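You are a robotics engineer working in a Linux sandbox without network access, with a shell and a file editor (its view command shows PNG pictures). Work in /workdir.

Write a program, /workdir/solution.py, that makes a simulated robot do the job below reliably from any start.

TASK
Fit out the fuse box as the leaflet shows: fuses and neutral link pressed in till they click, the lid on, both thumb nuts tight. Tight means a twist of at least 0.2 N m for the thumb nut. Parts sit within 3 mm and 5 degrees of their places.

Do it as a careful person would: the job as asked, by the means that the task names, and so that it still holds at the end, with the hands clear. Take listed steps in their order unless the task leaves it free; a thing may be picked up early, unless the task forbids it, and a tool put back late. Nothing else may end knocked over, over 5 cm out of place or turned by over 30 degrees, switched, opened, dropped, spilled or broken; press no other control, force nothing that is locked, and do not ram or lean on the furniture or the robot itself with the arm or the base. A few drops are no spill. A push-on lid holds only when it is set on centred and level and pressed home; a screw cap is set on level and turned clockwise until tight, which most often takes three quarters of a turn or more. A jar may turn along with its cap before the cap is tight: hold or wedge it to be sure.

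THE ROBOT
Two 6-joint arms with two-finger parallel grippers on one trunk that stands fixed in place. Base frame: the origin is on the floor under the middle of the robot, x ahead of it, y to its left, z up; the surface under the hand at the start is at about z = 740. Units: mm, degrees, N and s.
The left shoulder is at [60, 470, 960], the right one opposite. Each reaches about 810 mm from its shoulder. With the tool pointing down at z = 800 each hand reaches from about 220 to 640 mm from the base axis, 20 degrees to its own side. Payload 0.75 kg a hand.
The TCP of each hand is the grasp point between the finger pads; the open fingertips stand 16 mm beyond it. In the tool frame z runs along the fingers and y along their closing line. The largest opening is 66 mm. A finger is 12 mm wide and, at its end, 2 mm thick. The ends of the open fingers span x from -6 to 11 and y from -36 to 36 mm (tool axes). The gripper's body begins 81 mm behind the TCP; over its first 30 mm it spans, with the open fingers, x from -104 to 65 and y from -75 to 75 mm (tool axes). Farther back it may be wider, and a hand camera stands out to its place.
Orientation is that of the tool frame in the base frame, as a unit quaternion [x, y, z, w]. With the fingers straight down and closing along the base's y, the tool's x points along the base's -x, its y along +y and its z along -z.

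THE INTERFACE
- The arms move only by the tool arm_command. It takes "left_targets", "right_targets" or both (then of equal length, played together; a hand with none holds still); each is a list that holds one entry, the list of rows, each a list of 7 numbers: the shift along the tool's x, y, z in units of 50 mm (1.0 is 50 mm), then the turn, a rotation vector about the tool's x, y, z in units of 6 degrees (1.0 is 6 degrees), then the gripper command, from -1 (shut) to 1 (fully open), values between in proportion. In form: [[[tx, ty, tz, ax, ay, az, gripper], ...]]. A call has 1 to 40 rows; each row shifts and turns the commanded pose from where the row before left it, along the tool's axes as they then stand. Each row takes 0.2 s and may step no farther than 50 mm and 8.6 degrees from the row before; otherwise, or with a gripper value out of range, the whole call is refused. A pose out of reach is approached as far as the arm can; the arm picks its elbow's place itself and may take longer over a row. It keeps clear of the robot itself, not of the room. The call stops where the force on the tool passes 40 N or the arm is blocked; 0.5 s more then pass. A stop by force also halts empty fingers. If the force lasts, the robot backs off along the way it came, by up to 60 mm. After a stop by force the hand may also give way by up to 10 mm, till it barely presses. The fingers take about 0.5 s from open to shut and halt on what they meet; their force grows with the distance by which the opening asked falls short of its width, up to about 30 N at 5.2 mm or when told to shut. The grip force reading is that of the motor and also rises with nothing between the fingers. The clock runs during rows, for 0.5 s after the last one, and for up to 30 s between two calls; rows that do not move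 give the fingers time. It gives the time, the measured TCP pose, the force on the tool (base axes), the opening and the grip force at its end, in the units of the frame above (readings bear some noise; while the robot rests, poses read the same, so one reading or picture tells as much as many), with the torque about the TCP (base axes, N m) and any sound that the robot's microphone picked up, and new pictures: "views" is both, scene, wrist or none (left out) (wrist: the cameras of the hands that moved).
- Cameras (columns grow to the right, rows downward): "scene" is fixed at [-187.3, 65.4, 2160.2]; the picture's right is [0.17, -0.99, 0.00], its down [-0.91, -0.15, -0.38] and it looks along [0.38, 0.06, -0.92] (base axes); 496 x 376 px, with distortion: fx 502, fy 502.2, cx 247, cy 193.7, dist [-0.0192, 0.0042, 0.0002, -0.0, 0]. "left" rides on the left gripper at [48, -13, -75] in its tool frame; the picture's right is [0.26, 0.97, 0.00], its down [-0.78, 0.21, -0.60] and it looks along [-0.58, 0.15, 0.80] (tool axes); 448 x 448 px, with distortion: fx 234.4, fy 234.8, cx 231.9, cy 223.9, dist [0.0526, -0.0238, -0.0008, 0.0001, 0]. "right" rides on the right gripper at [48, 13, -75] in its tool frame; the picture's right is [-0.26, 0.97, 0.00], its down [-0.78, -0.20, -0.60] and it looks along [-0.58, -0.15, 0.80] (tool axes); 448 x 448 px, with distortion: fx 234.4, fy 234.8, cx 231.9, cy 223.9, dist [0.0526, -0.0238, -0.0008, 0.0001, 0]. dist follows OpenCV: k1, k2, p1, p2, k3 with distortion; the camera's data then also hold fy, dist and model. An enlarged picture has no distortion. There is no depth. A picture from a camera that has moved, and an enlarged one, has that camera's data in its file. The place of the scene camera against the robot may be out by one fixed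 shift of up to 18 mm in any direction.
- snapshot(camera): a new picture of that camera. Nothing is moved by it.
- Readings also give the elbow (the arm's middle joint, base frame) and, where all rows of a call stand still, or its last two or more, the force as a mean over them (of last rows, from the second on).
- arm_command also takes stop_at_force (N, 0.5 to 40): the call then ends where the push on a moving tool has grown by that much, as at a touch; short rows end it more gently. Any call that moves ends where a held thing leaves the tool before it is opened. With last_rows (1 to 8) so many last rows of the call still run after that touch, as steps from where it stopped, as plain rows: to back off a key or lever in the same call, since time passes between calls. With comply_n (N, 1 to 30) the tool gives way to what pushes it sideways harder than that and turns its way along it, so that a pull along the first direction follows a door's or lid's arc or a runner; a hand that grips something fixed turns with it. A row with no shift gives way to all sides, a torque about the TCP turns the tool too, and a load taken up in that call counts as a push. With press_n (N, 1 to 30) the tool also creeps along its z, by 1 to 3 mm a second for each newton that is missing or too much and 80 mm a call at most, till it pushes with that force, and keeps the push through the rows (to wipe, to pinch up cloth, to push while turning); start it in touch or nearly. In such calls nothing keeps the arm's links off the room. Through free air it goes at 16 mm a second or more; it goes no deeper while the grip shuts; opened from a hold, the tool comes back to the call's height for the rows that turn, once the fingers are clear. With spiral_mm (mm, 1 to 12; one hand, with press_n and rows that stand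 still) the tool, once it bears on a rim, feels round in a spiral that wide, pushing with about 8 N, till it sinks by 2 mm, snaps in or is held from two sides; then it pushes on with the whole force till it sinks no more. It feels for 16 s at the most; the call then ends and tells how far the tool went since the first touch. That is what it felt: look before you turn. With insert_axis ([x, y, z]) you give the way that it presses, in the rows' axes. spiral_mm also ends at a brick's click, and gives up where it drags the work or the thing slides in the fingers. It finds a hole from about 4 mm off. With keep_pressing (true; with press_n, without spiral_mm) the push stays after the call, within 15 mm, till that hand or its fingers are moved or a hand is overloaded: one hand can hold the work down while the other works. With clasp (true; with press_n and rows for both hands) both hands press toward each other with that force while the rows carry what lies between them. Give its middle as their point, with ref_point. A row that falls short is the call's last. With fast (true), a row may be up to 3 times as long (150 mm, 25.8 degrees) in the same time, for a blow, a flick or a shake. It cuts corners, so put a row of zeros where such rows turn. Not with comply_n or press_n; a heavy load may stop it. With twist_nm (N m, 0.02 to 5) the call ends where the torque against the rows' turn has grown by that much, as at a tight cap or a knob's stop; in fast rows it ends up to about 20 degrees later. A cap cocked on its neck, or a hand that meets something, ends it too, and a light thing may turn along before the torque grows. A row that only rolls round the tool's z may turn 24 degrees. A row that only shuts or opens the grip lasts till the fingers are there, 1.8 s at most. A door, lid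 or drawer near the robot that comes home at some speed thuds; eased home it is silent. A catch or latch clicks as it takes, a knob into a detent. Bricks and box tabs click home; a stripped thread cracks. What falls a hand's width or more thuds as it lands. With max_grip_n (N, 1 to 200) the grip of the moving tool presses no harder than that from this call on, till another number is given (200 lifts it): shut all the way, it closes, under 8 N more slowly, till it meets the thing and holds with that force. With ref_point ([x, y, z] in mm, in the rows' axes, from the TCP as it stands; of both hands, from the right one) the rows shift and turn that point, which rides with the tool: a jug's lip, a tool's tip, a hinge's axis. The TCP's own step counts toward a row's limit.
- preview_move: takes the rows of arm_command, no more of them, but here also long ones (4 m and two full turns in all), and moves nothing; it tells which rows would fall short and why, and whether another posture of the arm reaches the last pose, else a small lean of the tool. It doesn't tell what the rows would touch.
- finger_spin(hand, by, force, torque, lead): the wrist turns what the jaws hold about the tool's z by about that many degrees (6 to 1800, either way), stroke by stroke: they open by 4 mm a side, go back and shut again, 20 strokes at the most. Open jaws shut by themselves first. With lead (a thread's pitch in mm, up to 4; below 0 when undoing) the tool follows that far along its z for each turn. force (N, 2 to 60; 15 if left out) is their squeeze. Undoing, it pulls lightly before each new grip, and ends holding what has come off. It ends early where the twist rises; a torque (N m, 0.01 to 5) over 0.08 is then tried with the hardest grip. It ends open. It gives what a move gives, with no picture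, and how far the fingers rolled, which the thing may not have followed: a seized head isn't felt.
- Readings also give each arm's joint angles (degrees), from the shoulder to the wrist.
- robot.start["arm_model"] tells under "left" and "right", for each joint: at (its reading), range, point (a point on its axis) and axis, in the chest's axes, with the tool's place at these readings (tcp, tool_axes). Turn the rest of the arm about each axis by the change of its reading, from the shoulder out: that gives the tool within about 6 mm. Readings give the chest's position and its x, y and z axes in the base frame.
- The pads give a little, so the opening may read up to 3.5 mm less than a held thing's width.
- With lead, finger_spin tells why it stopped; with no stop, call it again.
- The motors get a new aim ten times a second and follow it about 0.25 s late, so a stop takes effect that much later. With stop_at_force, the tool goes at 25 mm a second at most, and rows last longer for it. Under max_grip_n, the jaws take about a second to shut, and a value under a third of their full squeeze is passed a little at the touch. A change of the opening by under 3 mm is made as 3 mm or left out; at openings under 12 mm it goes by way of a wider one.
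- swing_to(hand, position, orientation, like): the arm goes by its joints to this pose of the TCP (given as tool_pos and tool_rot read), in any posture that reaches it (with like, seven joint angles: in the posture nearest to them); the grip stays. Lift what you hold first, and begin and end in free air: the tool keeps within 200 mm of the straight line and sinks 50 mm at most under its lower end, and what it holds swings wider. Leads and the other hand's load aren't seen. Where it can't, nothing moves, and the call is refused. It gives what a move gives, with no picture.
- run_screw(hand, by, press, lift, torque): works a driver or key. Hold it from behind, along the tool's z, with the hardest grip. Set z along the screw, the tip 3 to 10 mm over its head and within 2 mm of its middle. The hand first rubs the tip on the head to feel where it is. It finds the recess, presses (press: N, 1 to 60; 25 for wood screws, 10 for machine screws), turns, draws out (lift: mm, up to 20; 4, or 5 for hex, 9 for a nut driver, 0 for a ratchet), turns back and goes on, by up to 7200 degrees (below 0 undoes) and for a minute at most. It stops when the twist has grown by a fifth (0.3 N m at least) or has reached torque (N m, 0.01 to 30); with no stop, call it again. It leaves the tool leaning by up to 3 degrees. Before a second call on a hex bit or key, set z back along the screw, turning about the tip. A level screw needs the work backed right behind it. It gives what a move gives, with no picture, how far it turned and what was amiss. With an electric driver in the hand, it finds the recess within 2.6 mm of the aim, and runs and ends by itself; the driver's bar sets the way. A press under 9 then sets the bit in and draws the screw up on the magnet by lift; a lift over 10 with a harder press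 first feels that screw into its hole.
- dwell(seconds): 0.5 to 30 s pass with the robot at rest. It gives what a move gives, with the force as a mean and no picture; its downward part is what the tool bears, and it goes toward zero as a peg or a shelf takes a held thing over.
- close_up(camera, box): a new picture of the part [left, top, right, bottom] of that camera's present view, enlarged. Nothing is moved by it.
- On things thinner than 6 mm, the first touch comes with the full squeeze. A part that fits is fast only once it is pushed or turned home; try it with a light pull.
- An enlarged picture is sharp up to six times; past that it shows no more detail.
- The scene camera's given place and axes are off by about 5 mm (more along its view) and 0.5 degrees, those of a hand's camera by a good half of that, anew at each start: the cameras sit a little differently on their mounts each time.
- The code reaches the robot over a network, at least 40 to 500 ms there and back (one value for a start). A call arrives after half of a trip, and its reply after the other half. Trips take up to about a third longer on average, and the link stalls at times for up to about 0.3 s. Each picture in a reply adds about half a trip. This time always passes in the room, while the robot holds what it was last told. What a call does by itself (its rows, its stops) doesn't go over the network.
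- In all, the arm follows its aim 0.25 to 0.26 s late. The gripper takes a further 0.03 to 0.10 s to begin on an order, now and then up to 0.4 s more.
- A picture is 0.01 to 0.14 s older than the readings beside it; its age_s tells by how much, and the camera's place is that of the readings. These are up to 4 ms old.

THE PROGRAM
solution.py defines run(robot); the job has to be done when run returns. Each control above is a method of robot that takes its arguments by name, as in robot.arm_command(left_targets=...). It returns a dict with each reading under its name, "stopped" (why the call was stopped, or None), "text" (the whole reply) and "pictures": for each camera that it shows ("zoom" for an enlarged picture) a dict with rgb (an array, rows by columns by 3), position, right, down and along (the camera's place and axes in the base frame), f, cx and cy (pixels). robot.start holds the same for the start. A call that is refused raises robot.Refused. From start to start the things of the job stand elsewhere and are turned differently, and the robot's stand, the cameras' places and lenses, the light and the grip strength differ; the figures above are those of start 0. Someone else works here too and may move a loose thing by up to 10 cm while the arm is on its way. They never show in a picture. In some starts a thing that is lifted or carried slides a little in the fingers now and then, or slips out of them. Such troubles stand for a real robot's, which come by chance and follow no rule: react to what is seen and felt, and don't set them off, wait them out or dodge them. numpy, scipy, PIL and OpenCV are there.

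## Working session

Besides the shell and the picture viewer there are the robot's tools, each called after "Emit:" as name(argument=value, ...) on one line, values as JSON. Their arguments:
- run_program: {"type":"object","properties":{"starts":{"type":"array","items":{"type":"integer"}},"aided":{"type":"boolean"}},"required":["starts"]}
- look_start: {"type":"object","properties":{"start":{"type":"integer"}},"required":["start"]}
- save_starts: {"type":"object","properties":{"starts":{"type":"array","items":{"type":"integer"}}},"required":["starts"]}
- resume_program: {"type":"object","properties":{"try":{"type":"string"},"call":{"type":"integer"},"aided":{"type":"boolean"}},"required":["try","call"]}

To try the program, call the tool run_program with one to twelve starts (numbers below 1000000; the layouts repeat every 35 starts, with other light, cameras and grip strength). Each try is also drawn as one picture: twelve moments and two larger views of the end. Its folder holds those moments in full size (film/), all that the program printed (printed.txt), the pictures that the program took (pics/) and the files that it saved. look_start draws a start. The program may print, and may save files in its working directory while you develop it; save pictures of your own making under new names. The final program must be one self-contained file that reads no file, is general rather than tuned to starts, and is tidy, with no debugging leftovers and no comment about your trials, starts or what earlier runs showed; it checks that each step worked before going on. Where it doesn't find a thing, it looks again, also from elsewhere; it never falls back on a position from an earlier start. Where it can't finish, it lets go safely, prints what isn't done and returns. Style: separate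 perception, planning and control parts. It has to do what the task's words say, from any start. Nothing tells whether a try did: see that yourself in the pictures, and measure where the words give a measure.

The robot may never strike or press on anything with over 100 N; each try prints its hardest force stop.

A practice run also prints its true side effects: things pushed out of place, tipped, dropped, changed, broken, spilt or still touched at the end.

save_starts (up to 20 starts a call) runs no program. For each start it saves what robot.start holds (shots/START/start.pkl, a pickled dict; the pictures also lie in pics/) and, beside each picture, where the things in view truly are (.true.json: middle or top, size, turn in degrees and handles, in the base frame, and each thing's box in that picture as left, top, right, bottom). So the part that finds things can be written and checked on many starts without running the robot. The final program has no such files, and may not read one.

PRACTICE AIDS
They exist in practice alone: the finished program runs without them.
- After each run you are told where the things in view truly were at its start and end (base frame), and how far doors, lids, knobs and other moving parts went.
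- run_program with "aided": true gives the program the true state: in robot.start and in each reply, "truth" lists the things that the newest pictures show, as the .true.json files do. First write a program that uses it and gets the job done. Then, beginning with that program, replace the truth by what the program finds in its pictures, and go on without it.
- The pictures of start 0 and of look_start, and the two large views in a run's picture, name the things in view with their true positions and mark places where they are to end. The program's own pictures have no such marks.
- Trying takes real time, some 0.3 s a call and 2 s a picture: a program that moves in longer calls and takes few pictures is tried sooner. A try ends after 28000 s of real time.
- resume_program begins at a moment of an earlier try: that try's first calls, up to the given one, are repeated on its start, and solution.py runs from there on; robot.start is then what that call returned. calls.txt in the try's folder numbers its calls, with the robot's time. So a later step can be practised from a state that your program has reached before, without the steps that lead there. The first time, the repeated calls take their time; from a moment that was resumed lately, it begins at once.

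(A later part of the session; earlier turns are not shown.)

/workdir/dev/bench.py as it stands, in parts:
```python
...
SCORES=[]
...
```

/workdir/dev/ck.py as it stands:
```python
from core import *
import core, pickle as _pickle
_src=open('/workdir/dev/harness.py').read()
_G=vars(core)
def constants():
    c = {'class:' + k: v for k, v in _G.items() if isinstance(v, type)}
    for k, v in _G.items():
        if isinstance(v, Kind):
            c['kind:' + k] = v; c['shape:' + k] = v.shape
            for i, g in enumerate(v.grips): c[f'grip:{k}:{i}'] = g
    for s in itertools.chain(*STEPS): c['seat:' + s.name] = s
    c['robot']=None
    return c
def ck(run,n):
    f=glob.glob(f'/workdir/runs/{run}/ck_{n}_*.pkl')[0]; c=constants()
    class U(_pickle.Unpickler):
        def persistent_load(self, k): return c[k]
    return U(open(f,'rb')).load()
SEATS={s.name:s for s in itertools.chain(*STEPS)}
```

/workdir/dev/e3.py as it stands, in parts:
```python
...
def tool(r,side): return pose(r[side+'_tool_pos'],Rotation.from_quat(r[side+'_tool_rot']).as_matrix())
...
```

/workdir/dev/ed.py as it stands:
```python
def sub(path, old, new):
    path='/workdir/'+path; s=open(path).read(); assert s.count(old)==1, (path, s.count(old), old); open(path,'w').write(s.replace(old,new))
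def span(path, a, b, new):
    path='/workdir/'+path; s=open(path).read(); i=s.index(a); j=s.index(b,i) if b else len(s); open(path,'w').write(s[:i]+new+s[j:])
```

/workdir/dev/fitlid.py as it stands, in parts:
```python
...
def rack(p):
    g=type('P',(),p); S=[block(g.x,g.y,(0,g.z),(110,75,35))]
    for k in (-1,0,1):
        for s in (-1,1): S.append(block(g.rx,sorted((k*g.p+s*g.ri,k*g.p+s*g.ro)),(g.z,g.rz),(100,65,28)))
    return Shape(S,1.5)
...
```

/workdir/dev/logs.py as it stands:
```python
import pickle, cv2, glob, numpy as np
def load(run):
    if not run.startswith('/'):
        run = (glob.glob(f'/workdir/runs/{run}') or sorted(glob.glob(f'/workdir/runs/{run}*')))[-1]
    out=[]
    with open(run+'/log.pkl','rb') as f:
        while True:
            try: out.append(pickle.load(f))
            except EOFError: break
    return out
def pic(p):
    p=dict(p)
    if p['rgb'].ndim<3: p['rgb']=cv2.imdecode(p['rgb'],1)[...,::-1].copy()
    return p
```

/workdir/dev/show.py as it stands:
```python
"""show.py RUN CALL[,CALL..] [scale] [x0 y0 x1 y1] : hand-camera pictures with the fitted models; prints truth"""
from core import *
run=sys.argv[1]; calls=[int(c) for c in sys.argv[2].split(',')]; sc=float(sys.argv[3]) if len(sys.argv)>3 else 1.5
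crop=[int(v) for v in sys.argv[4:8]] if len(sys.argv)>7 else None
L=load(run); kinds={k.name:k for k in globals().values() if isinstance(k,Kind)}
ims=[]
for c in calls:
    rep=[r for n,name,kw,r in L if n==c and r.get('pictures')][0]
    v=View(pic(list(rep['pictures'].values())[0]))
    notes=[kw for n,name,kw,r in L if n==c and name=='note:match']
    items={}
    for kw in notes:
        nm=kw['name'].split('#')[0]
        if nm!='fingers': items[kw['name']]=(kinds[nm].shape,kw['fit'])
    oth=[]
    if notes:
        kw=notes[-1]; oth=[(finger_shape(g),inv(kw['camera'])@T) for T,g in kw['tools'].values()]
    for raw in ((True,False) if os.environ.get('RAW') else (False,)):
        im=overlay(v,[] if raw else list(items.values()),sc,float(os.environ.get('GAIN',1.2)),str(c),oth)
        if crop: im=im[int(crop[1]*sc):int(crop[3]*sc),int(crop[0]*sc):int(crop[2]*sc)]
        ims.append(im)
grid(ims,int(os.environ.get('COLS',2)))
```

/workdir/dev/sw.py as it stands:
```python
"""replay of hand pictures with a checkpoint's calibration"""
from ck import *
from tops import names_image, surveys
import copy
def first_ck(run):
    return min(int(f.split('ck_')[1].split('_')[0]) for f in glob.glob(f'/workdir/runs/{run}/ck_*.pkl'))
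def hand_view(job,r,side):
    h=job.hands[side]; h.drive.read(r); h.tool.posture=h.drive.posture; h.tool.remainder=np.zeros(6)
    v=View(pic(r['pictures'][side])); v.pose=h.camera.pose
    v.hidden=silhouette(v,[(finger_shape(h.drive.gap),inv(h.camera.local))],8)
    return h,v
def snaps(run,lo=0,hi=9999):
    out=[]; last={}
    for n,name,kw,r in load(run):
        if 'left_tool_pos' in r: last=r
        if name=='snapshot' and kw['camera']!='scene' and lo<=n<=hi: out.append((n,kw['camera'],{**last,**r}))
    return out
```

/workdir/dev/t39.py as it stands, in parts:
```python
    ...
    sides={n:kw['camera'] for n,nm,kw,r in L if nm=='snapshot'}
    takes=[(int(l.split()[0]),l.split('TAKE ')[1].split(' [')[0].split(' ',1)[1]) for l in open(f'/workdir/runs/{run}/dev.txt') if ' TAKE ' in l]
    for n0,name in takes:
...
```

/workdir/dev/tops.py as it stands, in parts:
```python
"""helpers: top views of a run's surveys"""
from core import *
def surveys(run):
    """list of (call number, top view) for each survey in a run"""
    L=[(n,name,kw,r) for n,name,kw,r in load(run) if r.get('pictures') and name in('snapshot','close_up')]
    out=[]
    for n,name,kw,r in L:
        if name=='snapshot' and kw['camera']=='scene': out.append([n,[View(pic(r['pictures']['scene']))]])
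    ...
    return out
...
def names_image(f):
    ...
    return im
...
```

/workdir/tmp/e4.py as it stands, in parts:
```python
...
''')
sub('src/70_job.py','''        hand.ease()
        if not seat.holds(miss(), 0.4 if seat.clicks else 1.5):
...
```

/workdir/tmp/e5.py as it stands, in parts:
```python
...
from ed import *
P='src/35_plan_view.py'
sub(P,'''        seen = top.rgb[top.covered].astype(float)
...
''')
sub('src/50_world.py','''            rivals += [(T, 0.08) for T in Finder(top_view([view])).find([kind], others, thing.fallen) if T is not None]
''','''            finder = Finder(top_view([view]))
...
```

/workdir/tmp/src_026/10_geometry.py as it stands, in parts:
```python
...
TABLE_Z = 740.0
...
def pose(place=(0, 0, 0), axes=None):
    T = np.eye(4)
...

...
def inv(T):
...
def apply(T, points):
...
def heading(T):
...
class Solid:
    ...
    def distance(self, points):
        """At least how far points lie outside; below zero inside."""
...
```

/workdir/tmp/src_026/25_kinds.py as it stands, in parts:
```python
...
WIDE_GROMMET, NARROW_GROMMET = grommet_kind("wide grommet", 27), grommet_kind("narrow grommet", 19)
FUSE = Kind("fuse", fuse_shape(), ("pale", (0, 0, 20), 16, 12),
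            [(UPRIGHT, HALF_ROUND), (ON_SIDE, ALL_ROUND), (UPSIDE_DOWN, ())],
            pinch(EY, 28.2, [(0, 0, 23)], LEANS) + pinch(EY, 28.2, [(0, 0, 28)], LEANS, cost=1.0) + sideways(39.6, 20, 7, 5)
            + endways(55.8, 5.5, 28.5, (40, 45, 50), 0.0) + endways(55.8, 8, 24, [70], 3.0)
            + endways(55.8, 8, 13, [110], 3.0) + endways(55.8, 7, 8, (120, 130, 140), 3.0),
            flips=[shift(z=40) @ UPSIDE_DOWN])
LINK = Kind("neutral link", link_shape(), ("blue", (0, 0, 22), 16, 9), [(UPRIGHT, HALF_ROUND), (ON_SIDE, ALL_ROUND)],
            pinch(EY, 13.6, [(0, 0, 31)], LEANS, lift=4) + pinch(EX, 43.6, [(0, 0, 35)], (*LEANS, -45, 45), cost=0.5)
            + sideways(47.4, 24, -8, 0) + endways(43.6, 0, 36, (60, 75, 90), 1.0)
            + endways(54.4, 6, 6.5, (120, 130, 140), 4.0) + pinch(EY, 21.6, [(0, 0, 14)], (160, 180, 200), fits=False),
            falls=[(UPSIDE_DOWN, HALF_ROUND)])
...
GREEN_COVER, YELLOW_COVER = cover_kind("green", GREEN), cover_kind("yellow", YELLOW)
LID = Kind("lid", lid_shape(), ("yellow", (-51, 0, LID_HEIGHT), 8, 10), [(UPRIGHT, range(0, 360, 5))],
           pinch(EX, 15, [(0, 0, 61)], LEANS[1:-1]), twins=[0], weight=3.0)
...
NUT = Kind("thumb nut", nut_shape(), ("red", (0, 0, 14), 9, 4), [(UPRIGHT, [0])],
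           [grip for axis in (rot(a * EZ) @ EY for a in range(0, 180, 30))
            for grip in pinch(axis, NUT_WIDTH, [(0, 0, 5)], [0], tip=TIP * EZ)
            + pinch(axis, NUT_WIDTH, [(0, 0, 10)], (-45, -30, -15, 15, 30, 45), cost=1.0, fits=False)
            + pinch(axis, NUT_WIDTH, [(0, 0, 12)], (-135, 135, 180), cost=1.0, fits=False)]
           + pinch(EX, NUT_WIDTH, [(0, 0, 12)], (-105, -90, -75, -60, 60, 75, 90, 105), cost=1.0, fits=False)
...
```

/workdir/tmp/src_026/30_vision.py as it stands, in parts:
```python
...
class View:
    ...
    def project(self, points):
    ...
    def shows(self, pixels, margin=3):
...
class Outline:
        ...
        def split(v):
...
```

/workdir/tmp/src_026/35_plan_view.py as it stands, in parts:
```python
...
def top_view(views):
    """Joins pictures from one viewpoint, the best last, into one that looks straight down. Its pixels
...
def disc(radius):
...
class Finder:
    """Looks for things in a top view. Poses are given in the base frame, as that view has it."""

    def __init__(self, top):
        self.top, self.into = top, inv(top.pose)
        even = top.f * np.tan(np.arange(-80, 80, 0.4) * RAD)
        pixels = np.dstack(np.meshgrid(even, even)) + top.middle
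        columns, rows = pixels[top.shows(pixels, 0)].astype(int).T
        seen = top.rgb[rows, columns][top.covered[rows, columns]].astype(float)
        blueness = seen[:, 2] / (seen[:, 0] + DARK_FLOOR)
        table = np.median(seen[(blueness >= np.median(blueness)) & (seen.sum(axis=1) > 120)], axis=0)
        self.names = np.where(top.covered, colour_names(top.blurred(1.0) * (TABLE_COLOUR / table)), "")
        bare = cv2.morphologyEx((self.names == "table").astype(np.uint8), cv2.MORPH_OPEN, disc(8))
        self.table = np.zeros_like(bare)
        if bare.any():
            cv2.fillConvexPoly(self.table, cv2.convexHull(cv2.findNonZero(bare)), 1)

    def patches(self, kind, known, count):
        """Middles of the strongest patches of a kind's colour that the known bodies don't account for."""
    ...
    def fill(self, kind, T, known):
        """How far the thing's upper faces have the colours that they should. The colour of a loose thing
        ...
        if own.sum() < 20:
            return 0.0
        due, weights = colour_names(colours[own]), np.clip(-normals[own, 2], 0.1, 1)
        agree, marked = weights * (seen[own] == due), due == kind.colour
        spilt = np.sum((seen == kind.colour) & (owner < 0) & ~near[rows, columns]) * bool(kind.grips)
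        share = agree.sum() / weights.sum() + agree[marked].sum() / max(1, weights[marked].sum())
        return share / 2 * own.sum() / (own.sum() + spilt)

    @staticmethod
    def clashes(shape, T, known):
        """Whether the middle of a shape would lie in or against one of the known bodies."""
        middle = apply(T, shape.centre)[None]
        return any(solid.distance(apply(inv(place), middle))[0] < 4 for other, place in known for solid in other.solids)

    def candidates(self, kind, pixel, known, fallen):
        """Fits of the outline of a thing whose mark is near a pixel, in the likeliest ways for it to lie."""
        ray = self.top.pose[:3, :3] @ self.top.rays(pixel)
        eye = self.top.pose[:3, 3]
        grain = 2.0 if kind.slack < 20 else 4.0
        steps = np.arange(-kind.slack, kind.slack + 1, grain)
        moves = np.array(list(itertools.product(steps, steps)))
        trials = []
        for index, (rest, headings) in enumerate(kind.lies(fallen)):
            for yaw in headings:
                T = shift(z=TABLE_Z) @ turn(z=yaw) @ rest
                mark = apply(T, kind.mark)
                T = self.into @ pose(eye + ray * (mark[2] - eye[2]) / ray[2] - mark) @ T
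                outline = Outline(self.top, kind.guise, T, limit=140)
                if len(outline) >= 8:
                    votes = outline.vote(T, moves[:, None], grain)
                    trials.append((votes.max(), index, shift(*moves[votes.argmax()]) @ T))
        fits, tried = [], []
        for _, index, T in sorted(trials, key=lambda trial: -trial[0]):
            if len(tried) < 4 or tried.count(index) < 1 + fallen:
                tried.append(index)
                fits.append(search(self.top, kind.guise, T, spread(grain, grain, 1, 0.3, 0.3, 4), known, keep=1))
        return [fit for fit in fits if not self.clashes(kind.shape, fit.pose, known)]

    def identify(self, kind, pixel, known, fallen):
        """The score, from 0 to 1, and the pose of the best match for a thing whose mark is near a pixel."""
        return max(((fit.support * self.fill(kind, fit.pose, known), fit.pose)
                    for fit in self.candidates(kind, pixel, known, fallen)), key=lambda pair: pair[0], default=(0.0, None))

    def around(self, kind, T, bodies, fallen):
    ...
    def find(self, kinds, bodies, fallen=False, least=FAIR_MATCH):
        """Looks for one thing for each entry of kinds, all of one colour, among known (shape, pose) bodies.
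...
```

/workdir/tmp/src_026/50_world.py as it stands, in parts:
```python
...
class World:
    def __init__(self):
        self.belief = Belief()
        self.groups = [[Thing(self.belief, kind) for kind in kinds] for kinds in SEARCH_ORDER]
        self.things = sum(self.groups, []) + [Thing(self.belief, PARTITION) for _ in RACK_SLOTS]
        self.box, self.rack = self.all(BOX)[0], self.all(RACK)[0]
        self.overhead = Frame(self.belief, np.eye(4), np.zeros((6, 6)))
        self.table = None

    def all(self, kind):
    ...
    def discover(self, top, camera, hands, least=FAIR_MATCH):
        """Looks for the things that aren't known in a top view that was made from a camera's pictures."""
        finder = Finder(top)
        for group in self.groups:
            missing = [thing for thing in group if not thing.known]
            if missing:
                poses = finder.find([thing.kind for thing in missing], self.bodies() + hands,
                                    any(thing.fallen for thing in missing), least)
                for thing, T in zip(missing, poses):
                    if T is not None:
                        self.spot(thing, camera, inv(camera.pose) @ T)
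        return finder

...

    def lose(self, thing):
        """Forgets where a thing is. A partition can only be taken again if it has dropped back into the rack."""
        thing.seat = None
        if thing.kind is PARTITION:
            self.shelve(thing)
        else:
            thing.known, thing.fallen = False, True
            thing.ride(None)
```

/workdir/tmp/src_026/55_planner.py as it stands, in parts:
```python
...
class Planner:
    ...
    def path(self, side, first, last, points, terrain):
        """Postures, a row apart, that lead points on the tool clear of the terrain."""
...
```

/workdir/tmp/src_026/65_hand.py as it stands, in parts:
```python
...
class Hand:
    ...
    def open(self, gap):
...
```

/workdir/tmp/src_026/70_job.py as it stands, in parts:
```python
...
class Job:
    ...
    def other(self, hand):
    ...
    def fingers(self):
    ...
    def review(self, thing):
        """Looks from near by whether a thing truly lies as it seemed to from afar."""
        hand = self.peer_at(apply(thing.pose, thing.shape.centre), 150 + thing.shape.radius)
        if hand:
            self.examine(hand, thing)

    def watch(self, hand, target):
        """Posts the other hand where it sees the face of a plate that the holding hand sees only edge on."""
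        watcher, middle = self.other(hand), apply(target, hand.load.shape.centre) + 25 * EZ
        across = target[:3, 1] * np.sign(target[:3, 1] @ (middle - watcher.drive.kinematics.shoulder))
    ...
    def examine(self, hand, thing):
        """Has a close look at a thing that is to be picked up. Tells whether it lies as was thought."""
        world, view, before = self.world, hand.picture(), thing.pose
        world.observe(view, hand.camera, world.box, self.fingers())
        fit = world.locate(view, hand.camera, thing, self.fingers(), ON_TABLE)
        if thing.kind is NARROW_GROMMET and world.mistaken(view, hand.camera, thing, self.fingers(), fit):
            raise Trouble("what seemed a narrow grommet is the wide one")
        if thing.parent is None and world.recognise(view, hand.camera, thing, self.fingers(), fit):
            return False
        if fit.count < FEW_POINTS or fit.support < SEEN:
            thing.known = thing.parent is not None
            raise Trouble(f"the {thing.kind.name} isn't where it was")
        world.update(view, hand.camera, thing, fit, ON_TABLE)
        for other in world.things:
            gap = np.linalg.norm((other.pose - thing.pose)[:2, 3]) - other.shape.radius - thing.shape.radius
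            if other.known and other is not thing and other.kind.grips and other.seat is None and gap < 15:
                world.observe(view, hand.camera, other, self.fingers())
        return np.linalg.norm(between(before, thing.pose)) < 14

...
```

View /workdir/tmp/a.png

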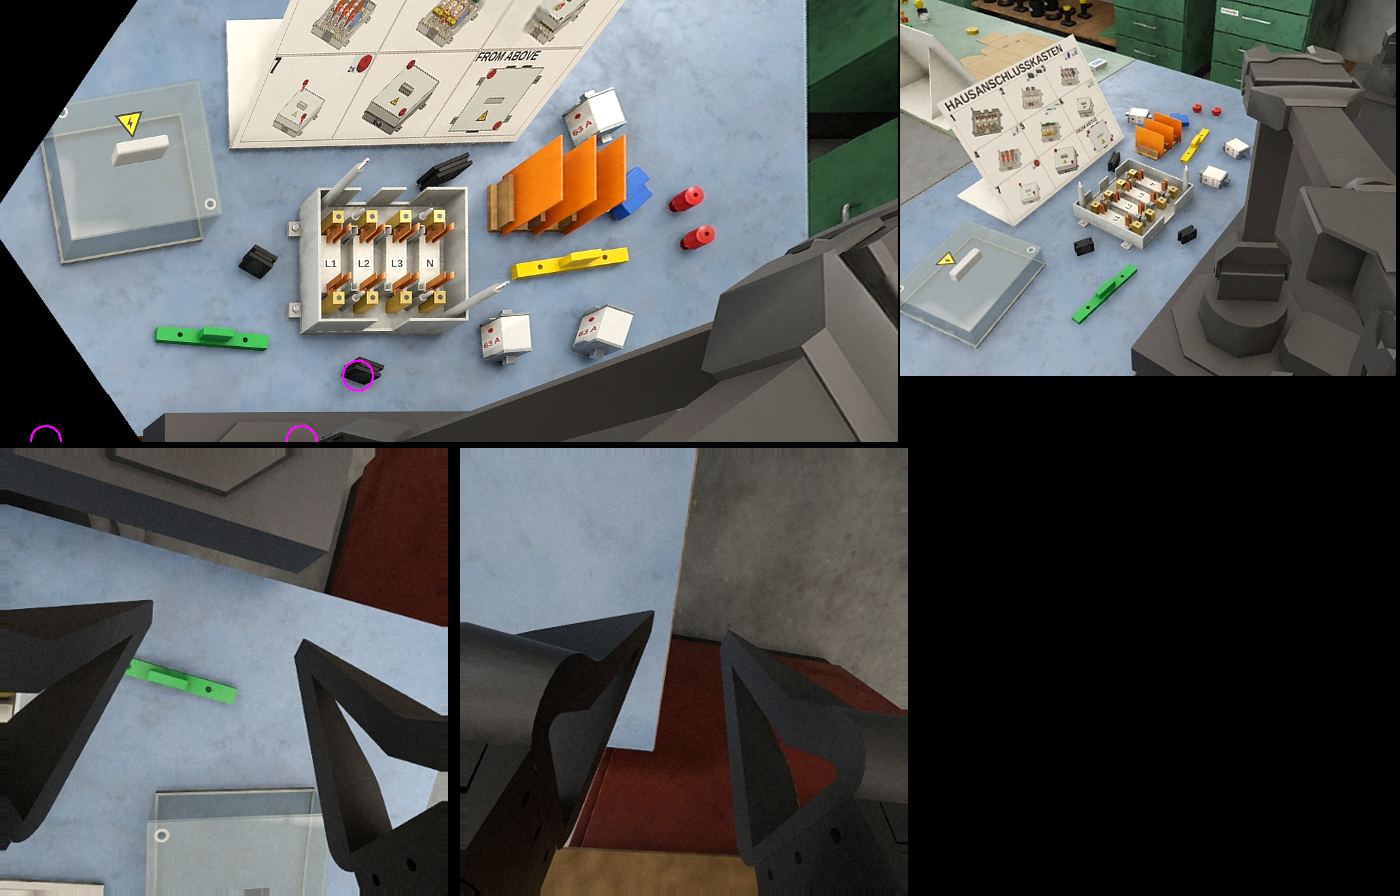

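```bash
cd /workdir && cat > tmp/e6.py <<'EOF'
import sys; sys.path.insert(0,'dev')
from ed import *
P='src/35_plan_view.py'; W='src/50_world.py'; J='src/70_job.py'
sub(P,'''    """Looks for things in a top view. Poses are given in the base frame, as that view has it."""

    def __init__(self, top):
        self.top, self.into = top, inv(top.pose)
''','''    """Looks for things in a top view. Poses are given in the base frame, as that view has it. A match counts
    for less at each of the refuted places, where a thing was expected in vain."""

    def __init__(self, top, refuted=()):
        self.top, self.into, self.refuted = top, inv(top.pose), np.reshape(refuted, (-1, 3))
''')
sub(P,'''            cv2.fillConvexPoly(self.table, cv2.convexHull(cv2.findNonZero(bare)), 1)
''','''            cv2.fillConvexPoly(self.table, cv2.convexHull(cv2.findNonZero(bare)), 1)
        self.inland = cv2.erode(self.table, disc(8), borderValue=0) > 0
''')
span(P,'''    @staticmethod
    def clashes(''','''    def candidates(''','''    def credit(self, shape, T, known):
        """How believable it is for a thing to be at a pose: not at all off the table or within a known body."""
        middle = apply(T, shape.centre)
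        place = apply(self.top.pose, middle)
        pixel = self.top.project(apply(self.into, np.r_[place[:2], TABLE_Z]))
        if not (self.top.shows(pixel, 0) and self.inland[int(pixel[1]), int(pixel[0])]):
            return 0.0
        if any(solid.distance(apply(inv(B), middle[None]))[0] < 4 for other, B in known for solid in other.solids):
            return 0.0
        return 0.6 ** np.sum(np.linalg.norm(self.refuted - place, axis=1) < 25)

''')
sub(P,'''        return [fit for fit in fits if not self.clashes(kind.shape, fit.pose, known)]
''','''        return fits
''')
sub(P,'''        return max(((fit.support * self.fill(kind, fit.pose, known), fit.pose)
                    for fit in self.candidates(kind, pixel, known, fallen)), key=lambda pair: pair[0], default=(0.0, None))
''','''        scored = [(fit.support * self.credit(kind.shape, fit.pose, known) * self.fill(kind, fit.pose, known), fit.pose)
                  for fit in self.candidates(kind, pixel, known, fallen)]
        return max(scored, key=lambda pair: pair[0], default=(0.0, None))
''')
sub(W,'''        self.table = None
''','''        self.table, self.refuted = None, []
''')
sub(W,'''        finder = Finder(top)
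        for group''','''        finder = Finder(top, self.refuted)
        for group''')
sub(W,'''    def lose(self, thing):''','''    def refute(self, thing):
        """Takes in that a loose thing isn't where it was thought to be."""
        if thing.parent is None:
            thing.known = False
            self.refuted.append(apply(thing.pose, thing.shape.centre))

    def lose(self, thing):''')
sub(J,'''            thing.known = thing.parent is not None
''','''            world.refute(thing)
''')
sub(J,'''        if hand:
            self.examine(hand, thing)

''','''        if hand:
            self.examine(hand, thing)
        else:
            self.world.refute(thing)

''')
EOF
python3 tmp/e6.py; cd dev; cat > t41.py <<'EOF'
"""what discover would find, for every kind, in each sweep picture: t41.py RUN..."""
from sw import *
from bench import SCORES, right
for run in sys.argv[1:]:
    job=ck(run,first_ck(run)); W=job.world; L=load(run); out=[]
    peers=[int(l.split()[0]) for l in open(f'/workdir/runs/{run}/dev.txt') if l.rstrip().endswith(('peer left','peer right'))]
    S=snaps(run); use={min([s for s in S if s[0]>n],key=lambda s:s[0])[0] for n in peers if n<130 and any(s[0]>n for s in S)}
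    for n,side,r in S:
        if n not in use: continue
        h,v=hand_view(job,r,side); f=Finder(top_view([v]))
        known=[(t.shape,t.pose) for t in (W.box,W.rack,W.things[0])]+[h.fingers()]
        for k in (NARROW_GROMMET,FUSE,LINK,NUT,GREEN_COVER,YELLOW_COVER,LID):
            SCORES.clear(); f.find([k]*2,known)
            for kk,s,p in SCORES:
                if s>0.25:
                    d=min([np.linalg.norm((np.array(t['centre'])-p)[:2]) for t in r['truth'] if k.name.split()[-1] in t['name']],default=999)
                    out.append(f"{k.name.split()[-1][:4]}{s:.2f}".replace('0.','.')+('' if d<25 else f'!!n{n}{p[:2].round()}'))
    print(run,' '.join(out),flush=True)
EOF
(OMP_NUM_THREADS=1 timeout 500 python3 t41.py 029_start108 029_start53 029_start79 > ../tmp/o1.txt 2>&1 &) ; OMP_NUM_THREADS=1 timeout 500 python3 t41.py 029_start38 029_start120 029_start105 029_start147 2>&1 | cut -c1-1200; sleep 20; cut -c1-1200 ../tmp/o1.txt
```

```text
029_start38 cove.48 lid.43 grom.69 grom.66 cove.59 grom.51 lid.63 grom.59 grom.53 fuse.49 fuse.42 cove.44 grom.49 grom.70 fuse.55 fuse.71 grom.50 fuse.56 link.50 cove.84
029_start120 fuse.46!!n35[746. 374.] cove.80 lid.47
029_start105 lid.51 grom.72 grom.46 fuse.42!!n35[745. 327.] cove.73 grom.55 lid.64 grom.50 grom.57 fuse.27 fuse.43 fuse.50 link.53 grom.71 grom.55 fuse.68 fuse.70 grom.41 fuse.62 nut.80 fuse.59 link.62 nut.70 nut.68 cove.73
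029_start147 
029_start108 cove.55 lid.54 grom.75 grom.74 cove.61 grom.52 lid.66 grom.73 grom.56 fuse.56 fuse.46 grom.54 grom.77 fuse.64 fuse.74 grom.51 fuse.63 link.55 cove.83 lid.47 cove.64
029_start53 cove.75 lid.48 grom.68 grom.49 cove.47
029_start79 
```

```bash
cd /workdir && grep -E "TAKE|FIT|TROUBLE|RECEIVES|PRESSED|SPOT|hand_over|put_down" runs/029_start120/dev.txt | sed -n '/FIT left neutral/,/partition 3/p' | cut -c1-175
```

```text
 412  1523s FIT left neutral link lean 0 q [43.4 40.7 78.7 -0.2 60.7 40.6] offsets [ 1.1 -0.1 -0.1  0.1  0.2  2.5]
 418  1544s    RECEIVES True [ 1.   0.3 17.7 -0.2 -0.3 -0.2]
 423  1560s    PRESSED neutral link [-0.3 -0.  -0.3  0.1  0.1  0.1] clicks 1
 426  1571s TAKE left partition#15 [504.1  12.6 778.9] width 3 lean 30 q [  51.9   52.7   58.8  -28.1   50.2 -115.6]
 438  1605s FIT left partition 1 lean 30 q [ 51.8  28.  106.6 -44.4  34.2 -95.8] offsets [ 1.1 -0.1 -0.1  0.1  0.1  2.5]
 451  1666s    RECEIVES False [-3.  -4.5  4.6  0.  -0.3  0.9]
 462  1711s    RECEIVES False [-2.2 -3.7  7.6 -0.4 -0.4 -0.2]
 472  1751s    RECEIVES False [-1.2 -3.9  6.6 -0.3 -0.4 -0.4]
 483  1793s    RECEIVES False [-0.8 -4.4  8.1 -0.7 -0.5 -0.3]
 494  1834s    RECEIVES False [-6.  -9.3 16.8 -0.1 -0.5 -1.8]
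 495  1838s TROUBLE the partition didn't enter
 498  1846s FIT left partition 1 lean 30 q [ 51.6  28.1 106.7 -44.5  33.9 -96. ] offsets [ 1.  -0.1 -0.1  0.1  0.1  2.5]
 511  1896s    RECEIVES False [-0.7 -3.8  7.2 -0.1 -0.7 -0.5]
 521  1937s    RECEIVES False [ 1.  -3.9  8.  -0.5 -0.4  0.1]
 531  1979s    RECEIVES False [ 5.9 -4.4  7.5  0.  -0.8 -1.1]
 541  2016s    RECEIVES True [-0.6 -1.3  9.1 -0.1  0.1  0.3]
 547  2035s    PRESSED partition 1 [-1.6  0.2 -1.9  0.1  0.3  0.9] clicks 0
 552  2049s TAKE left partition#16 [505.5 -31.2 779. ] width 3 lean 30 q [  56.1   62.9   38.4  -27.1   62.7 -117. ]
 556  2066s TROUBLE out of reach
 567  2092s TAKE right partition#16 [504.6 -45.8 779.1] width 3 lean 40 q [ 57.6  47.1  76.2 -53.3  44.6 -90.6]
 575  2122s   hand_over right
 591  2201s FIT left partition 2 lean 30 q [29.8 51.1 61.8 14.4 93.7 24.9] offsets [ 0.9 -0.1 -0.   0.1  0.1  2.6]
 603  2267s    RECEIVES True [-0.1  0.2  5.9  0.2 -0.3 -0.1]
 609  2285s    PRESSED partition 2 [ 0.2  0.  -1.2  0.2  0.  -0.1] clicks 0
 614  2296s TAKE right partition#17 [505.3 -74.3 778.9] width 3 lean -50 q [ 58.2  46.7  80.4 -68.7  46.7  99.7]
 625  2328s   hand_over right
 639  2392s FIT left partition 3 lean 20 q [26.2 41.3 77.4  8.7 79.5 20.6] offsets [ 0.9 -0.1 -0.   0.1  0.   2.6]
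```

```bash
cd /workdir && sed -n '/^ 438 .*FIT left partition 1/,/^ 463 /p' runs/029_start120/dev.txt | grep -v "see+" | cut -c1-165; python3 - <<'EOF'
import sys; sys.path.insert(0,'/workdir/dev')
from logs import *
for n,name,kw,r in load('029_start120'):
    if 440<n<463 and 'truth' in r and name=='arm_command': print(n,[(t['centre'],t['yaw'],t.get('tilt')) for t in r['truth'] if 'partition' in t['name'] and t['centre'][0]<470])
EOF
```

```text
 438  1605s FIT left partition 1 lean 30 q [ 51.8  28.  106.6 -44.4  34.2 -95.8] offsets [ 1.1 -0.1 -0.1  0.1  0.1  2.5]
 439  1611s     l rows 10 at [406.9 142.5 876.7] miss [ 0.1 -1.2  0.9  0.   0.1 -0. ] F [ 1.3 -2.5 -1.1] gap 1.8  
 439  1611s   peer right
 441  1627s     r rows 30 at [384.3  -2.3 870.6] miss [-1.   1.3  1.1  0.3 -0.   0.3] F [-2.  -1.1 -1.5] gap 66.0  
 441  1627s   enter left
 441  1627s   hover left
 442  1631s     l rows  4 at [403.6 143.7 878.6] miss [ 0.7 -0.5  0.6  0.1 -0.  -0.1] F [-1.7  2.3 -1.9] gap 1.8  
 443  1633s       see  fuse box#2         sup 0.20 n 591 d [-0.2  0.2  0.7  0.1 -0.1 -0.1]
 443  1633s       see  partition#15       sup 0.25 n 287 d [-12.5   1.7   1.9  -0.4  -1.6  -0.3]
 444  1637s       see  fuse box#2         sup 0.68 n 411 d [ 0.6  0.6 -0.3 -0.1  0.   0.1]
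 444  1637s       see  partition#15       sup 0.30 n 136 d [ 0.9  1.2  0.3  0.5 -0.2 -0.5]
 445  1642s     l rows  3 at [416.4 143.3 878.7] miss [ 1.1 -0.7 -0.1  0.1  0.1 -0. ] F [ 1.5 -2.2 -1.9] gap 1.8  
 446  1647s     l rows  8 at [416.3 143.4 844.1] miss [ 0.9 -0.6  1.6 -0.1 -0.3 -0.1] F [0.8 0.2 0.4] gap 1.8  
 447  1649s       see  fuse box#2         sup 0.21 n 547 d [ 1.2  0.4  0.8  0.1 -0.1 -0.3]
 447  1649s       see  partition#15       sup 0.50 n 289 d [-1.8  1.4 -0.3 -0.6  0.4  0.6]
 448  1652s       see  fuse box#2         sup 0.67 n 396 d [-0.1  0.1  0.4  0.   0.1  0.1]
 448  1652s       see  partition#15       sup 0.30 n 134 d [ 0.6  0.7  0.2  0.5 -0.3 -0.7]
 449  1661s     l rows 18 at [416.3 138.7 816. ] miss [-2.6 -4.6 -1.4 -0.3  0.1 -0.7] F [ 0.5 -3.4 -1.5] gap 1.8 push [0. 0. 0.] 
 450  1662s       see  fuse box#2         sup 0.22 n 605 d [-2.8  2.6  2.8  0.3  0.1  0.4]
 450  1662s       see  partition#15       sup 0.37 n 228 d [-1.1  0.7 -0.1 -0.  -0.3  0.4]
 451  1666s       see  fuse box#2         sup 0.67 n 417 d [ 0.6  0.4  0.2  0.1  0.2 -0.4]
 451  1666s       see  partition#15       sup 0.31 n 114 d [ 0.5 -1.2 -0.1 -0.7 -0.5 -1.7]
 451  1666s    RECEIVES False [-3.  -4.5  4.6  0.  -0.3  0.9]
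 452  1670s     l rows  5 at [414.7 139.9 843.6] miss [-1.2  1.2 -1.7  0.1  0.  -0.4] F [-0.6  0.2 -1.5] gap 1.8 push [0. 0. 0.] 
 452  1670s   hover left
 453  1675s     l rows  4 at [422.9 144.1 875.6] miss [ 0.6  1.1 -1.2 -0.  -0.   0.2] F [-0.8  1.4 -0.7] gap 1.8  
 454  1676s       see  fuse box#2         sup 0.20 n 560 d [ 2.2 -0.2  0.6  0.  -0.1 -0.5]
 454  1677s       see  partition#15       sup 0.51 n 349 d [ 2.4 -0.2 -3.1 -1.5 -2.  -0.6]
 455  1680s       see  fuse box#2         sup 0.63 n 434 d [ 0.1 -0.5 -0.4 -0.2  0.   0.2]
 455  1680s       see  partition#15       sup 0.30 n 136 d [ 0.8  0.2  0.3  1.1 -0.5 -1.6]
 456  1685s     l rows  7 at [421.1 140.7 843. ] miss [-0.5 -1.5 -1.2  0.1 -0.1 -0.1] F [ 0.2 -0.7 -0.6] gap 1.8  
 457  1687s       see  fuse box#2         sup 0.21 n 530 d [ 1.7  0.7  1.2 -0.  -0.1 -0. ]
 457  1687s       see  partition#15       sup 0.54 n 297 d [ 0.1 -0.2 -0.7 -0.2 -0.6 -0. ]
 458  1691s       see  fuse box#2         sup 0.64 n 423 d [-0.4 -0.  -0.3  0.1 -0.   0. ]
 458  1691s       see  partition#15       sup 0.29 n 136 d [ 0.6 -0.4  0.4  0.8 -0.3 -1.1]
 459  1695s     l rows  1 at [421.5 142.  844.1] miss [-0.2 -0.1  0.4 -0.1  0.1 -0. ] F [ 2.  -3.2 -0.8] gap 1.8  
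 460  1704s     l rows 18 at [415.7 138.8 820.8] miss [-2.7 -3.4  0.7 -0.4 -0.1 -0.5] F [ 2.7 -5.5 -1.5] gap 1.8 push [0. 0. 0.] 
 461  1707s       see  fuse box#2         sup 0.24 n 576 d [ 2.3  1.9  3.7  0.4 -0.  -0.1]
 461  1707s       see  partition#15       sup 0.45 n 223 d [ 0.5  0.4 -0.2 -0.1 -0.5  0.4]
 462  1711s       see  fuse box#2         sup 0.68 n 414 d [-0.  -0.1  0.  -0.1 -0.  -0. ]
 462  1711s       see  partition#15       sup 0.37 n 120 d [ 0.3 -1.6  0.8 -0.2  0.2  0.4]
 462  1711s    RECEIVES False [-2.2 -3.7  7.6 -0.4 -0.4 -0.2]
 463  1716s     l rows  5 at [415.7 138.5 846.7] miss [-0.1 -0.4 -0.5 -0.1 -0.1 -0. ] F [ 0.   0.5 -2.3] gap 1.8 push [0. 0. 0.] 
441 [([423.0, 150.0, 843.0], -90.0, 0)]
442 [([423.0, 151.0, 846.0], -90.0, 5)]
445 [([437.0, 151.0, 846.0], -90.0, 6)]
446 [([437.0, 151.0, 811.0], -90.0, 7)]
449 [([436.0, 146.0, 782.0], -91.0, 4)]
452 [([434.0, 147.0, 810.0], -92.0, 4)]
453 [([439.0, 151.0, 841.0], -92.0, 1)]
456 [([436.0, 149.0, 809.0], -92.0, 3)]
459 [([436.0, 150.0, 810.0], -91.0, 4)]
460 [([434.0, 146.0, 787.0], -92.0, 3)]
```

```bash
cd /workdir/dev && grep -E "^ 44[3-8] .*see" ../runs/029_start120/dev.txt | cut -c1-120; grep -E "^ (42[6-9]|43[0-8]) " ../runs/029_start120/dev.txt | cut -c1-150; RAW=1 COLS=4 python3 show.py 029_start120 443,444,447,454 0.82
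```

```text
 443  1633s       see  fuse box#2         sup 0.20 n 591 d [-0.2  0.2  0.7  0.1 -0.1 -0.1]
 443  1633s       see  partition#15       sup 0.25 n 287 d [-12.5   1.7   1.9  -0.4  -1.6  -0.3]
 443  1633s       see+ partition#15       sup 0.41 n 342 d [-15.9   0.7   1.3  -0.    1.1   0.7]
 444  1637s       see  fuse box#2         sup 0.68 n 411 d [ 0.6  0.6 -0.3 -0.1  0.   0.1]
 444  1637s       see  partition#15       sup 0.30 n 136 d [ 0.9  1.2  0.3  0.5 -0.2 -0.5]
 447  1649s       see  fuse box#2         sup 0.21 n 547 d [ 1.2  0.4  0.8  0.1 -0.1 -0.3]
 447  1649s       see  partition#15       sup 0.50 n 289 d [-1.8  1.4 -0.3 -0.6  0.4  0.6]
 447  1649s       see+ partition#15       sup 0.51 n 289 d [-2.4  1.3 -0.1 -0.2  0.7  1.1]
 448  1652s       see  fuse box#2         sup 0.67 n 396 d [-0.1  0.1  0.4  0.   0.1  0.1]
 448  1652s       see  partition#15       sup 0.30 n 134 d [ 0.6  0.7  0.2  0.5 -0.3 -0.7]
 426  1571s TAKE left partition#15 [504.1  12.6 778.9] width 3 lean 30 q [  51.9   52.7   58.8  -28.1   50.2 -115.6]
 426  1571s   park right
 428  1583s     l rows 30 at [466.3  17.9 886.3] miss [ 0.8 -0.5  1.1 -0.3 -0.1 -0.2] F [ 5.6 -7.7 -0.5] gap 17.2  
 429  1584s       see  fuse box#2         sup 0.67 n 338 d [1.  1.  0.8 0.1 0.1 0.1]
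 429  1584s       see  partition#15       sup 0.07 n 264 d [ 0. -0.  0.  0.  0.  0.]
 429  1585s       see+ partition#15       sup 0.57 n 273 d [ -0.3 -12.1   0.4   4.1  -0.1   0.4]
 429  1585s       see  yellow cover#4     sup 0.76 n 250 d [ 0.3 -2.2  0.7 -0.1 -0.   0.1]
 429  1585s       see  partition#16       sup 0.07 n 164 d [ 0.   0.2 -0.1 -0.2  0.   0. ]
 429  1585s       see  partition#17       sup 0.49 n 162 d [-7.9 -2.7  1.1  1.5 -0.6 -1.7]
 430  1589s     l rows  6 at [491.1  -0.3 834.8] miss [-1.8  0.8  1.5 -0.1  0.1  0.1] F [-3.5  5.3 -0.5] gap 17.2  
 431  1590s       see  fuse box#2         sup 0.79 n  97 d [-0.5  0.4  0.5  0.   0.3  0.2]
 431  1590s       see  partition#15       sup 0.66 n 333 d [ 0.2  0.9 -0.   1.5  0.   0. ]
 431  1590s       see+ partition#15       sup 0.66 n 333 d [ 0.2  0.9 -0.1  1.5  0.   0. ]
 431  1591s       see  yellow cover#4     sup 0.89 n 258 d [ 0.5 -1.3 -0.1 -0.  -0.   0.1]
 431  1591s       see  partition#16       sup 0.05 n 148 d [-0.  -0.3  0.1  0.1 -0.  -0.1]
 431  1591s       see  partition#17       sup 0.47 n 137 d [-6.7 -3.3  1.5  1.6 -0.5 -2. ]
 432  1593s     l rows  1 at [491.4   0.8 831.8] miss [-1.4  2.2 -1.3  0.3  0.2  0. ] F [-5.9  8.2 -0.9] gap 17.2  
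 433  1595s     l rows  1 at [491.2   0.2 829.5] miss [-1.5  1.6 -3.6  0.4  0.5 -0.1] F [-5.   7.5 -1.3] gap 17.2  
 434  1596s     l rows  1 at [493.   -1.7 835.7] miss [ 0.3 -0.3  2.6 -0.2 -0.2 -0.1] F [0.  0.1 0.6] gap 17.2  
 435  1598s     l rows  5 at [491.3   1.2 806.6] miss [-1.5  2.6 -6.   0.6  0.3 -0. ] F [ 0.5 -0.5 -1.6] gap 17.2  
 436  1599s     l rows  2 at [493.2  -1.5 813. ] miss [ 0.5 -0.   0.4  0.  -0.1  0.2] F [  7.7 -10.8  -0.6] gap 17.2  
 437  1601s    shut 1.8 33.2
 437  1601s   withdraw left
 438  1605s     l rows  4 at [493.5  -1.7 845.1] miss [ 0.1 -0.4  2.  -0.1  0.   0.2] F [-1.6  2.5 -0.6] gap 1.8  
 438  1605s FIT left partition 1 lean 30 q [ 51.8  28.  106.6 -44.4  34.2 -95.8] offsets [ 1.1 -0.1 -0.1  0.1  0.1  2.5]
```

View /workdir/tmp/a.png

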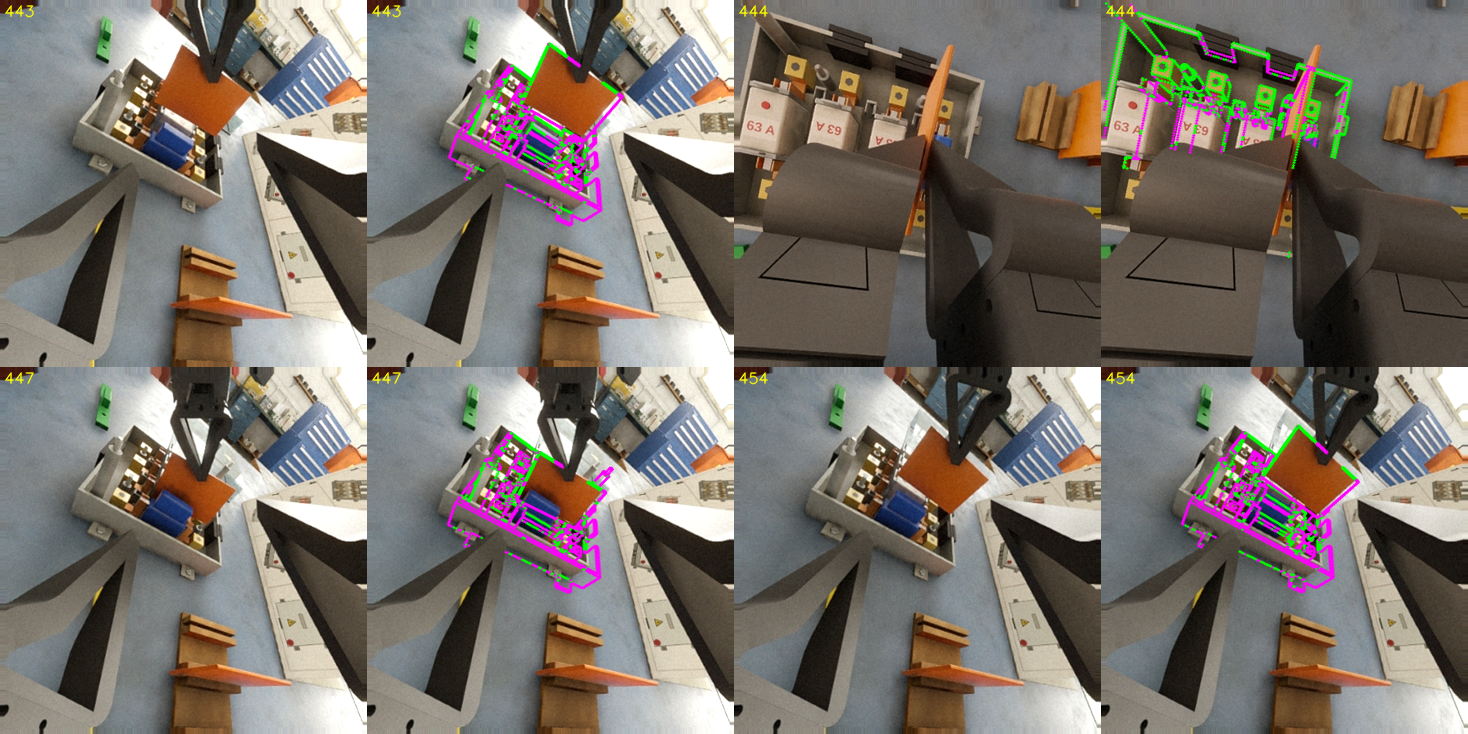

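```bash
cd /workdir && sed -n '1,/TAKE/p' runs/029_start120/dev.txt | grep -E "calibrate|rack|fuse box|fingers|rows|SPOT|TAKE" | cut -c1-150; grep -E "TAKE right|FIT left neutral|TROUBLE" runs/029_start120/dev.txt | cut -c1-150; cd dev; python3 - <<'EOF'
from sw import *
for run in ['029_start120','029_start38','029_start53','029_start79','029_start105','029_start147','029_start71','029_start72','029_start76','029_start80','029_start84','025_start42','025_start44']:
    job=ck(run,first_ck(run)); W=job.world
    print(run,'box',W.box.pose[:3,3],'rack-box',(W.rack.pose-W.box.pose)[:3,3],'yaw %.1f %.1f'%(heading(W.box.pose),heading(W.rack.pose)),'R',job.hands['right'].tool.offsets)
EOF
```

```text
   2     7s     l rows 26 at [ 219.5  759.2 1100.3] miss [-0.5 -0.8  0.3  0.1  0.2  0.2] F [0.4 3.2 0.7] gap 66.0  
   4    14s     r rows 21 at [ 218.5 -758.6 1099.4] miss [-1.5  1.4 -0.6  0.4  0.2 -0.1] F [-0.8  2.2 -1.7] gap 66.0  
  12   116s   calibrate right
  15   144s     r rows 45 at [453.2 -54.1 927.1] miss [ 1.6  2.4  0.1 -0.  -0.1  0. ] F [4.7 6.7 0.8] gap 51.0  
  16   145s       see  fingers            sup 0.57 n 282 d [-4.2 -1.3 -0.8  0.  -0.   0.2]
  16   146s       see  rack#1             sup 0.51 n 839 d [15.1 19.3  9.1  0.9 -2.2  3.9]
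  16   149s       see  fuse box#2         sup 0.39 n 487 d [  5.  -30.1   1.   -1.1  -1.6   2.7]
  19   173s     r rows 43 at [516.2 -95.2 928.2] miss [ 0.4  0.6  1.2  0.  -0.1 -0. ] F [ 0.2 -0.6 -0.5] gap 36.0  
  20   174s       see  fingers            sup 0.72 n 282 d [ 0.1 -0.   0.5  0.1  0.1  0.1]
  20   174s       see  rack#1             sup 0.48 n 511 d [-1.2 19.2  3.4  1.6  1.   1.7]
  20   175s       see  fuse box#2         sup 0.25 n 900 d [-8.  -5.7 -8.4 -1.4  0.3  0.5]
  20   180s   calibrate left
  21   189s     r rows 27 at [ 218.3 -759.4 1101. ] miss [-0.9 -0.1  1.5 -0.2 -0.  -0.1] F [ 1.1 -2.7  1.9] gap 36.0  
  23   195s     l rows 23 at [430.5 166.9 973.5] miss [-0.   0.1 -1.  -0.   0.1 -0.1] F [ 1.6  0.4 -0.4] gap 51.0  
  24   196s       see  fingers            sup 0.74 n 282 d [-0.5 -6.5 -1.8 -0.  -0.1 -0.4]
  24   197s       see  fuse box#2         sup 0.63 n 900 d [ 9.5 35.1 -1.7  2.4 -1.  -3.5]
  24   198s       see  rack#1             sup 0.08 n 375 d [ 1.   7.1 -5.5  0.8  0.5  0.7]
  26   211s     l rows 34 at [406.9 168.4 974.3] miss [ 0.5 -1.2 -0.1 -0.1 -0.1  0.3] F [ 3.3 -3.5  0.6] gap 36.0  
  27   212s       see  fingers            sup 0.50 n 282 d [ 0.   0.2  0.4 -0.1  0.1 -0. ]
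  27   213s       see  fuse box#2         sup 0.65 n 900 d [-7.1  1.4 -5.7 -1.3  1.4 -0.3]
  27   214s       see  rack#1             sup 0.09 n 201 d [-2.  -0.7 -0.4  0.   0.1 -0.2]
  29   226s     l rows 20 at [412.6 170.7 975.1] miss [0.3 0.4 0.6 0.1 0.2 0.1] F [-1.  -0.2 -1.9] gap 21.0  
  30   228s       see  fingers            sup 0.64 n 285 d [-0.2  0.2  0.2  0.3 -0.  -0.1]
  30   229s       see  fuse box#2         sup 0.68 n 900 d [-1.   2.7 -1.5 -0.4  0.1 -0.3]
  32   242s     l rows 18 at [295.3 649.2 944.9] miss [-0.7 -0.5 -0.6  0.  -0.3 -0.2] F [2. 0. 0.] gap 65.6  
  34   247s     l rows 10 at [325.7 380.2 944.6] miss [-1.   1.2 -0.5 -0.2  0.   0.2] F [-0.2  0.2 -1. ] gap 65.6  
  35   249s       see  fuse box#2         sup 0.66 n 382 d [ 3.1  2.3  0.5 -0.8  0.2  0.3]
  35   253s   SPOT lid#5 [494.7 451.9 778. ] up [-0. -0.  1.] yaw -180
  36   257s TAKE left narrow grommet#13 [308.9  -3.2 753. ] width 17.9 lean -1 q [61.7 50.1 67.2 -1.9 62.2 15.8]
 134   570s TAKE right fuse#10 [ 414.  -283.7  754.4] width 55.8 lean 45 q [ 7.4 45.9 90.7 35.3 75.8 32.4]
 161   672s TROUBLE the fuse isn't where it was
 199   799s TAKE right fuse#9 [229.2  23.2 753.9] width 55.8 lean -21 q [  61.2   47.1   75.    22.    59.7 -104.2]
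 216   858s TAKE right fuse#9 [ 382.1 -248.9  754.5] width 55.8 lean 45 q [16.4 48.4 85.3 29.8 81.1 29.1]
 272  1048s TAKE right fuse#11 [280.5  -1.  754.5] width 55.8 lean -45 q [  48.    43.9   94.3   63.3   47.  -124.3]
 315  1207s TAKE right neutral link#6 [ 313.9 -116.1  752.2] width 43.6 lean -42 q [  42.3   60.3   58.9   20.9   95.7 -148.4]
 365  1395s TROUBLE the neutral link didn't enter
 383  1445s TAKE right neutral link#6 [ 327.4 -251.2  763.6] width 13.6 lean 0 q [ 39.   21.6 119.3  -2.2  38.5   6.6]
 412  1523s FIT left neutral link lean 0 q [43.4 40.7 78.7 -0.2 60.7 40.6] offsets [ 1.1 -0.1 -0.1  0.1  0.2  2.5]
 495  1838s TROUBLE the partition didn't enter
 556  2066s TROUBLE out of reach
 567  2092s TAKE right partition#16 [504.6 -45.8 779.1] width 3 lean 40 q [ 57.6  47.1  76.2 -53.3  44.6 -90.6]
 614  2296s TAKE right partition#17 [505.3 -74.3 778.9] width 3 lean -50 q [ 58.2  46.7  80.4 -68.7  46.7  99.7]
 744  2739s TAKE right thumb nut#7 [ 492.9 -209.3  748.9] width 27.0 lean -14 q [ 26.7  43.1  84.2  14.5  46.9 -76.6]
 820  3054s TAKE right thumb nut#8 [ 238.9 -181.4  750.1] width 27.0 lean -15 q [  50.2   25.2  120.7   21.3   38.2 -121.3]
029_start120 box [417.01 189.81 739.98] rack-box [  86.6  -213.75   -0.06] yaw -0.8 -0.8 R [ 1.17  0.34 -1.38  1.49  1.28  3.61]
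029_start38 box [424.82 249.44 740.1 ] rack-box [  90.51 -235.5    -0.06] yaw 0.2 0.3 R [-0.23 -0.53  0.5   0.36 -0.7   0.1 ]
029_start53 box [377.53 300.4  740.15] rack-box [  90.92 -233.81   -0.06] yaw 0.3 0.3 R [-0.63 -0.38  0.27  1.44 -1.26  3.57]
029_start79 box [423.71 249.19 740.07] rack-box [  89.17 -235.47    0.02] yaw -0.1 -0.1 R [-0.92 -0.43  0.38  2.18  0.15 -2.35]
029_start105 box [417.22 247.95 740.05] rack-box [  89.61 -235.17   -0.01] yaw -0.1 0.3 R [-1.09 -0.66  0.46  3.08  1.96 -2.26]
029_start147 box [424.26 201.4  740.12] rack-box [  92.68 -234.87   -0.03] yaw 0.6 0.8 R [ 0.07 -0.48  0.21  0.83 -2.03  1.38]
029_start71 box [422.44  96.31 740.16] rack-box [  87.87 -236.22   -0.19] yaw -0.5 -0.5 R [-0.67  0.09 -0.48 -0.41  3.13 -1.28]
029_start72 box [430.58 198.72 740.15] rack-box [  88.55 -235.8    -0.07] yaw -0.3 -0.1 R [-0.29 -0.04 -0.22  0.31 -0.58 -3.21]
029_start76 box [422.01 250.16 740.06] rack-box [  87.83 -235.96   -0.05] yaw -0.4 -0.1 R [-0.52 -0.24 -0.26  1.15  2.12  0.33]
029_start80 box [430.07 201.54 740.13] rack-box [  90.28 -235.29   -0.07] yaw 0.1 0.3 R [ 0.1  -0.2  -0.13  0.48 -2.08  0.72]
029_start84 box [422.58 251.39 740.04] rack-box [  90.34 -235.15   -0.06] yaw 0.2 0.2 R [ 0.23 -0.19 -0.08 -0.13 -0.24  1.36]
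025_start42 box [426.9  206.07 740.52] rack-box [  94.82 -250.09   -0.3 ] yaw 1.0 1.0 R [-0.55 -0.9   1.16  0.16 -2.42  0.8 ]
025_start44 box [420.69 241.47 739.67] rack-box [  84.83 -215.41    0.33] yaw -1.2 -0.9 R [ 1.08 -0.64 -0.01  0.7   0.03  1.06]
```

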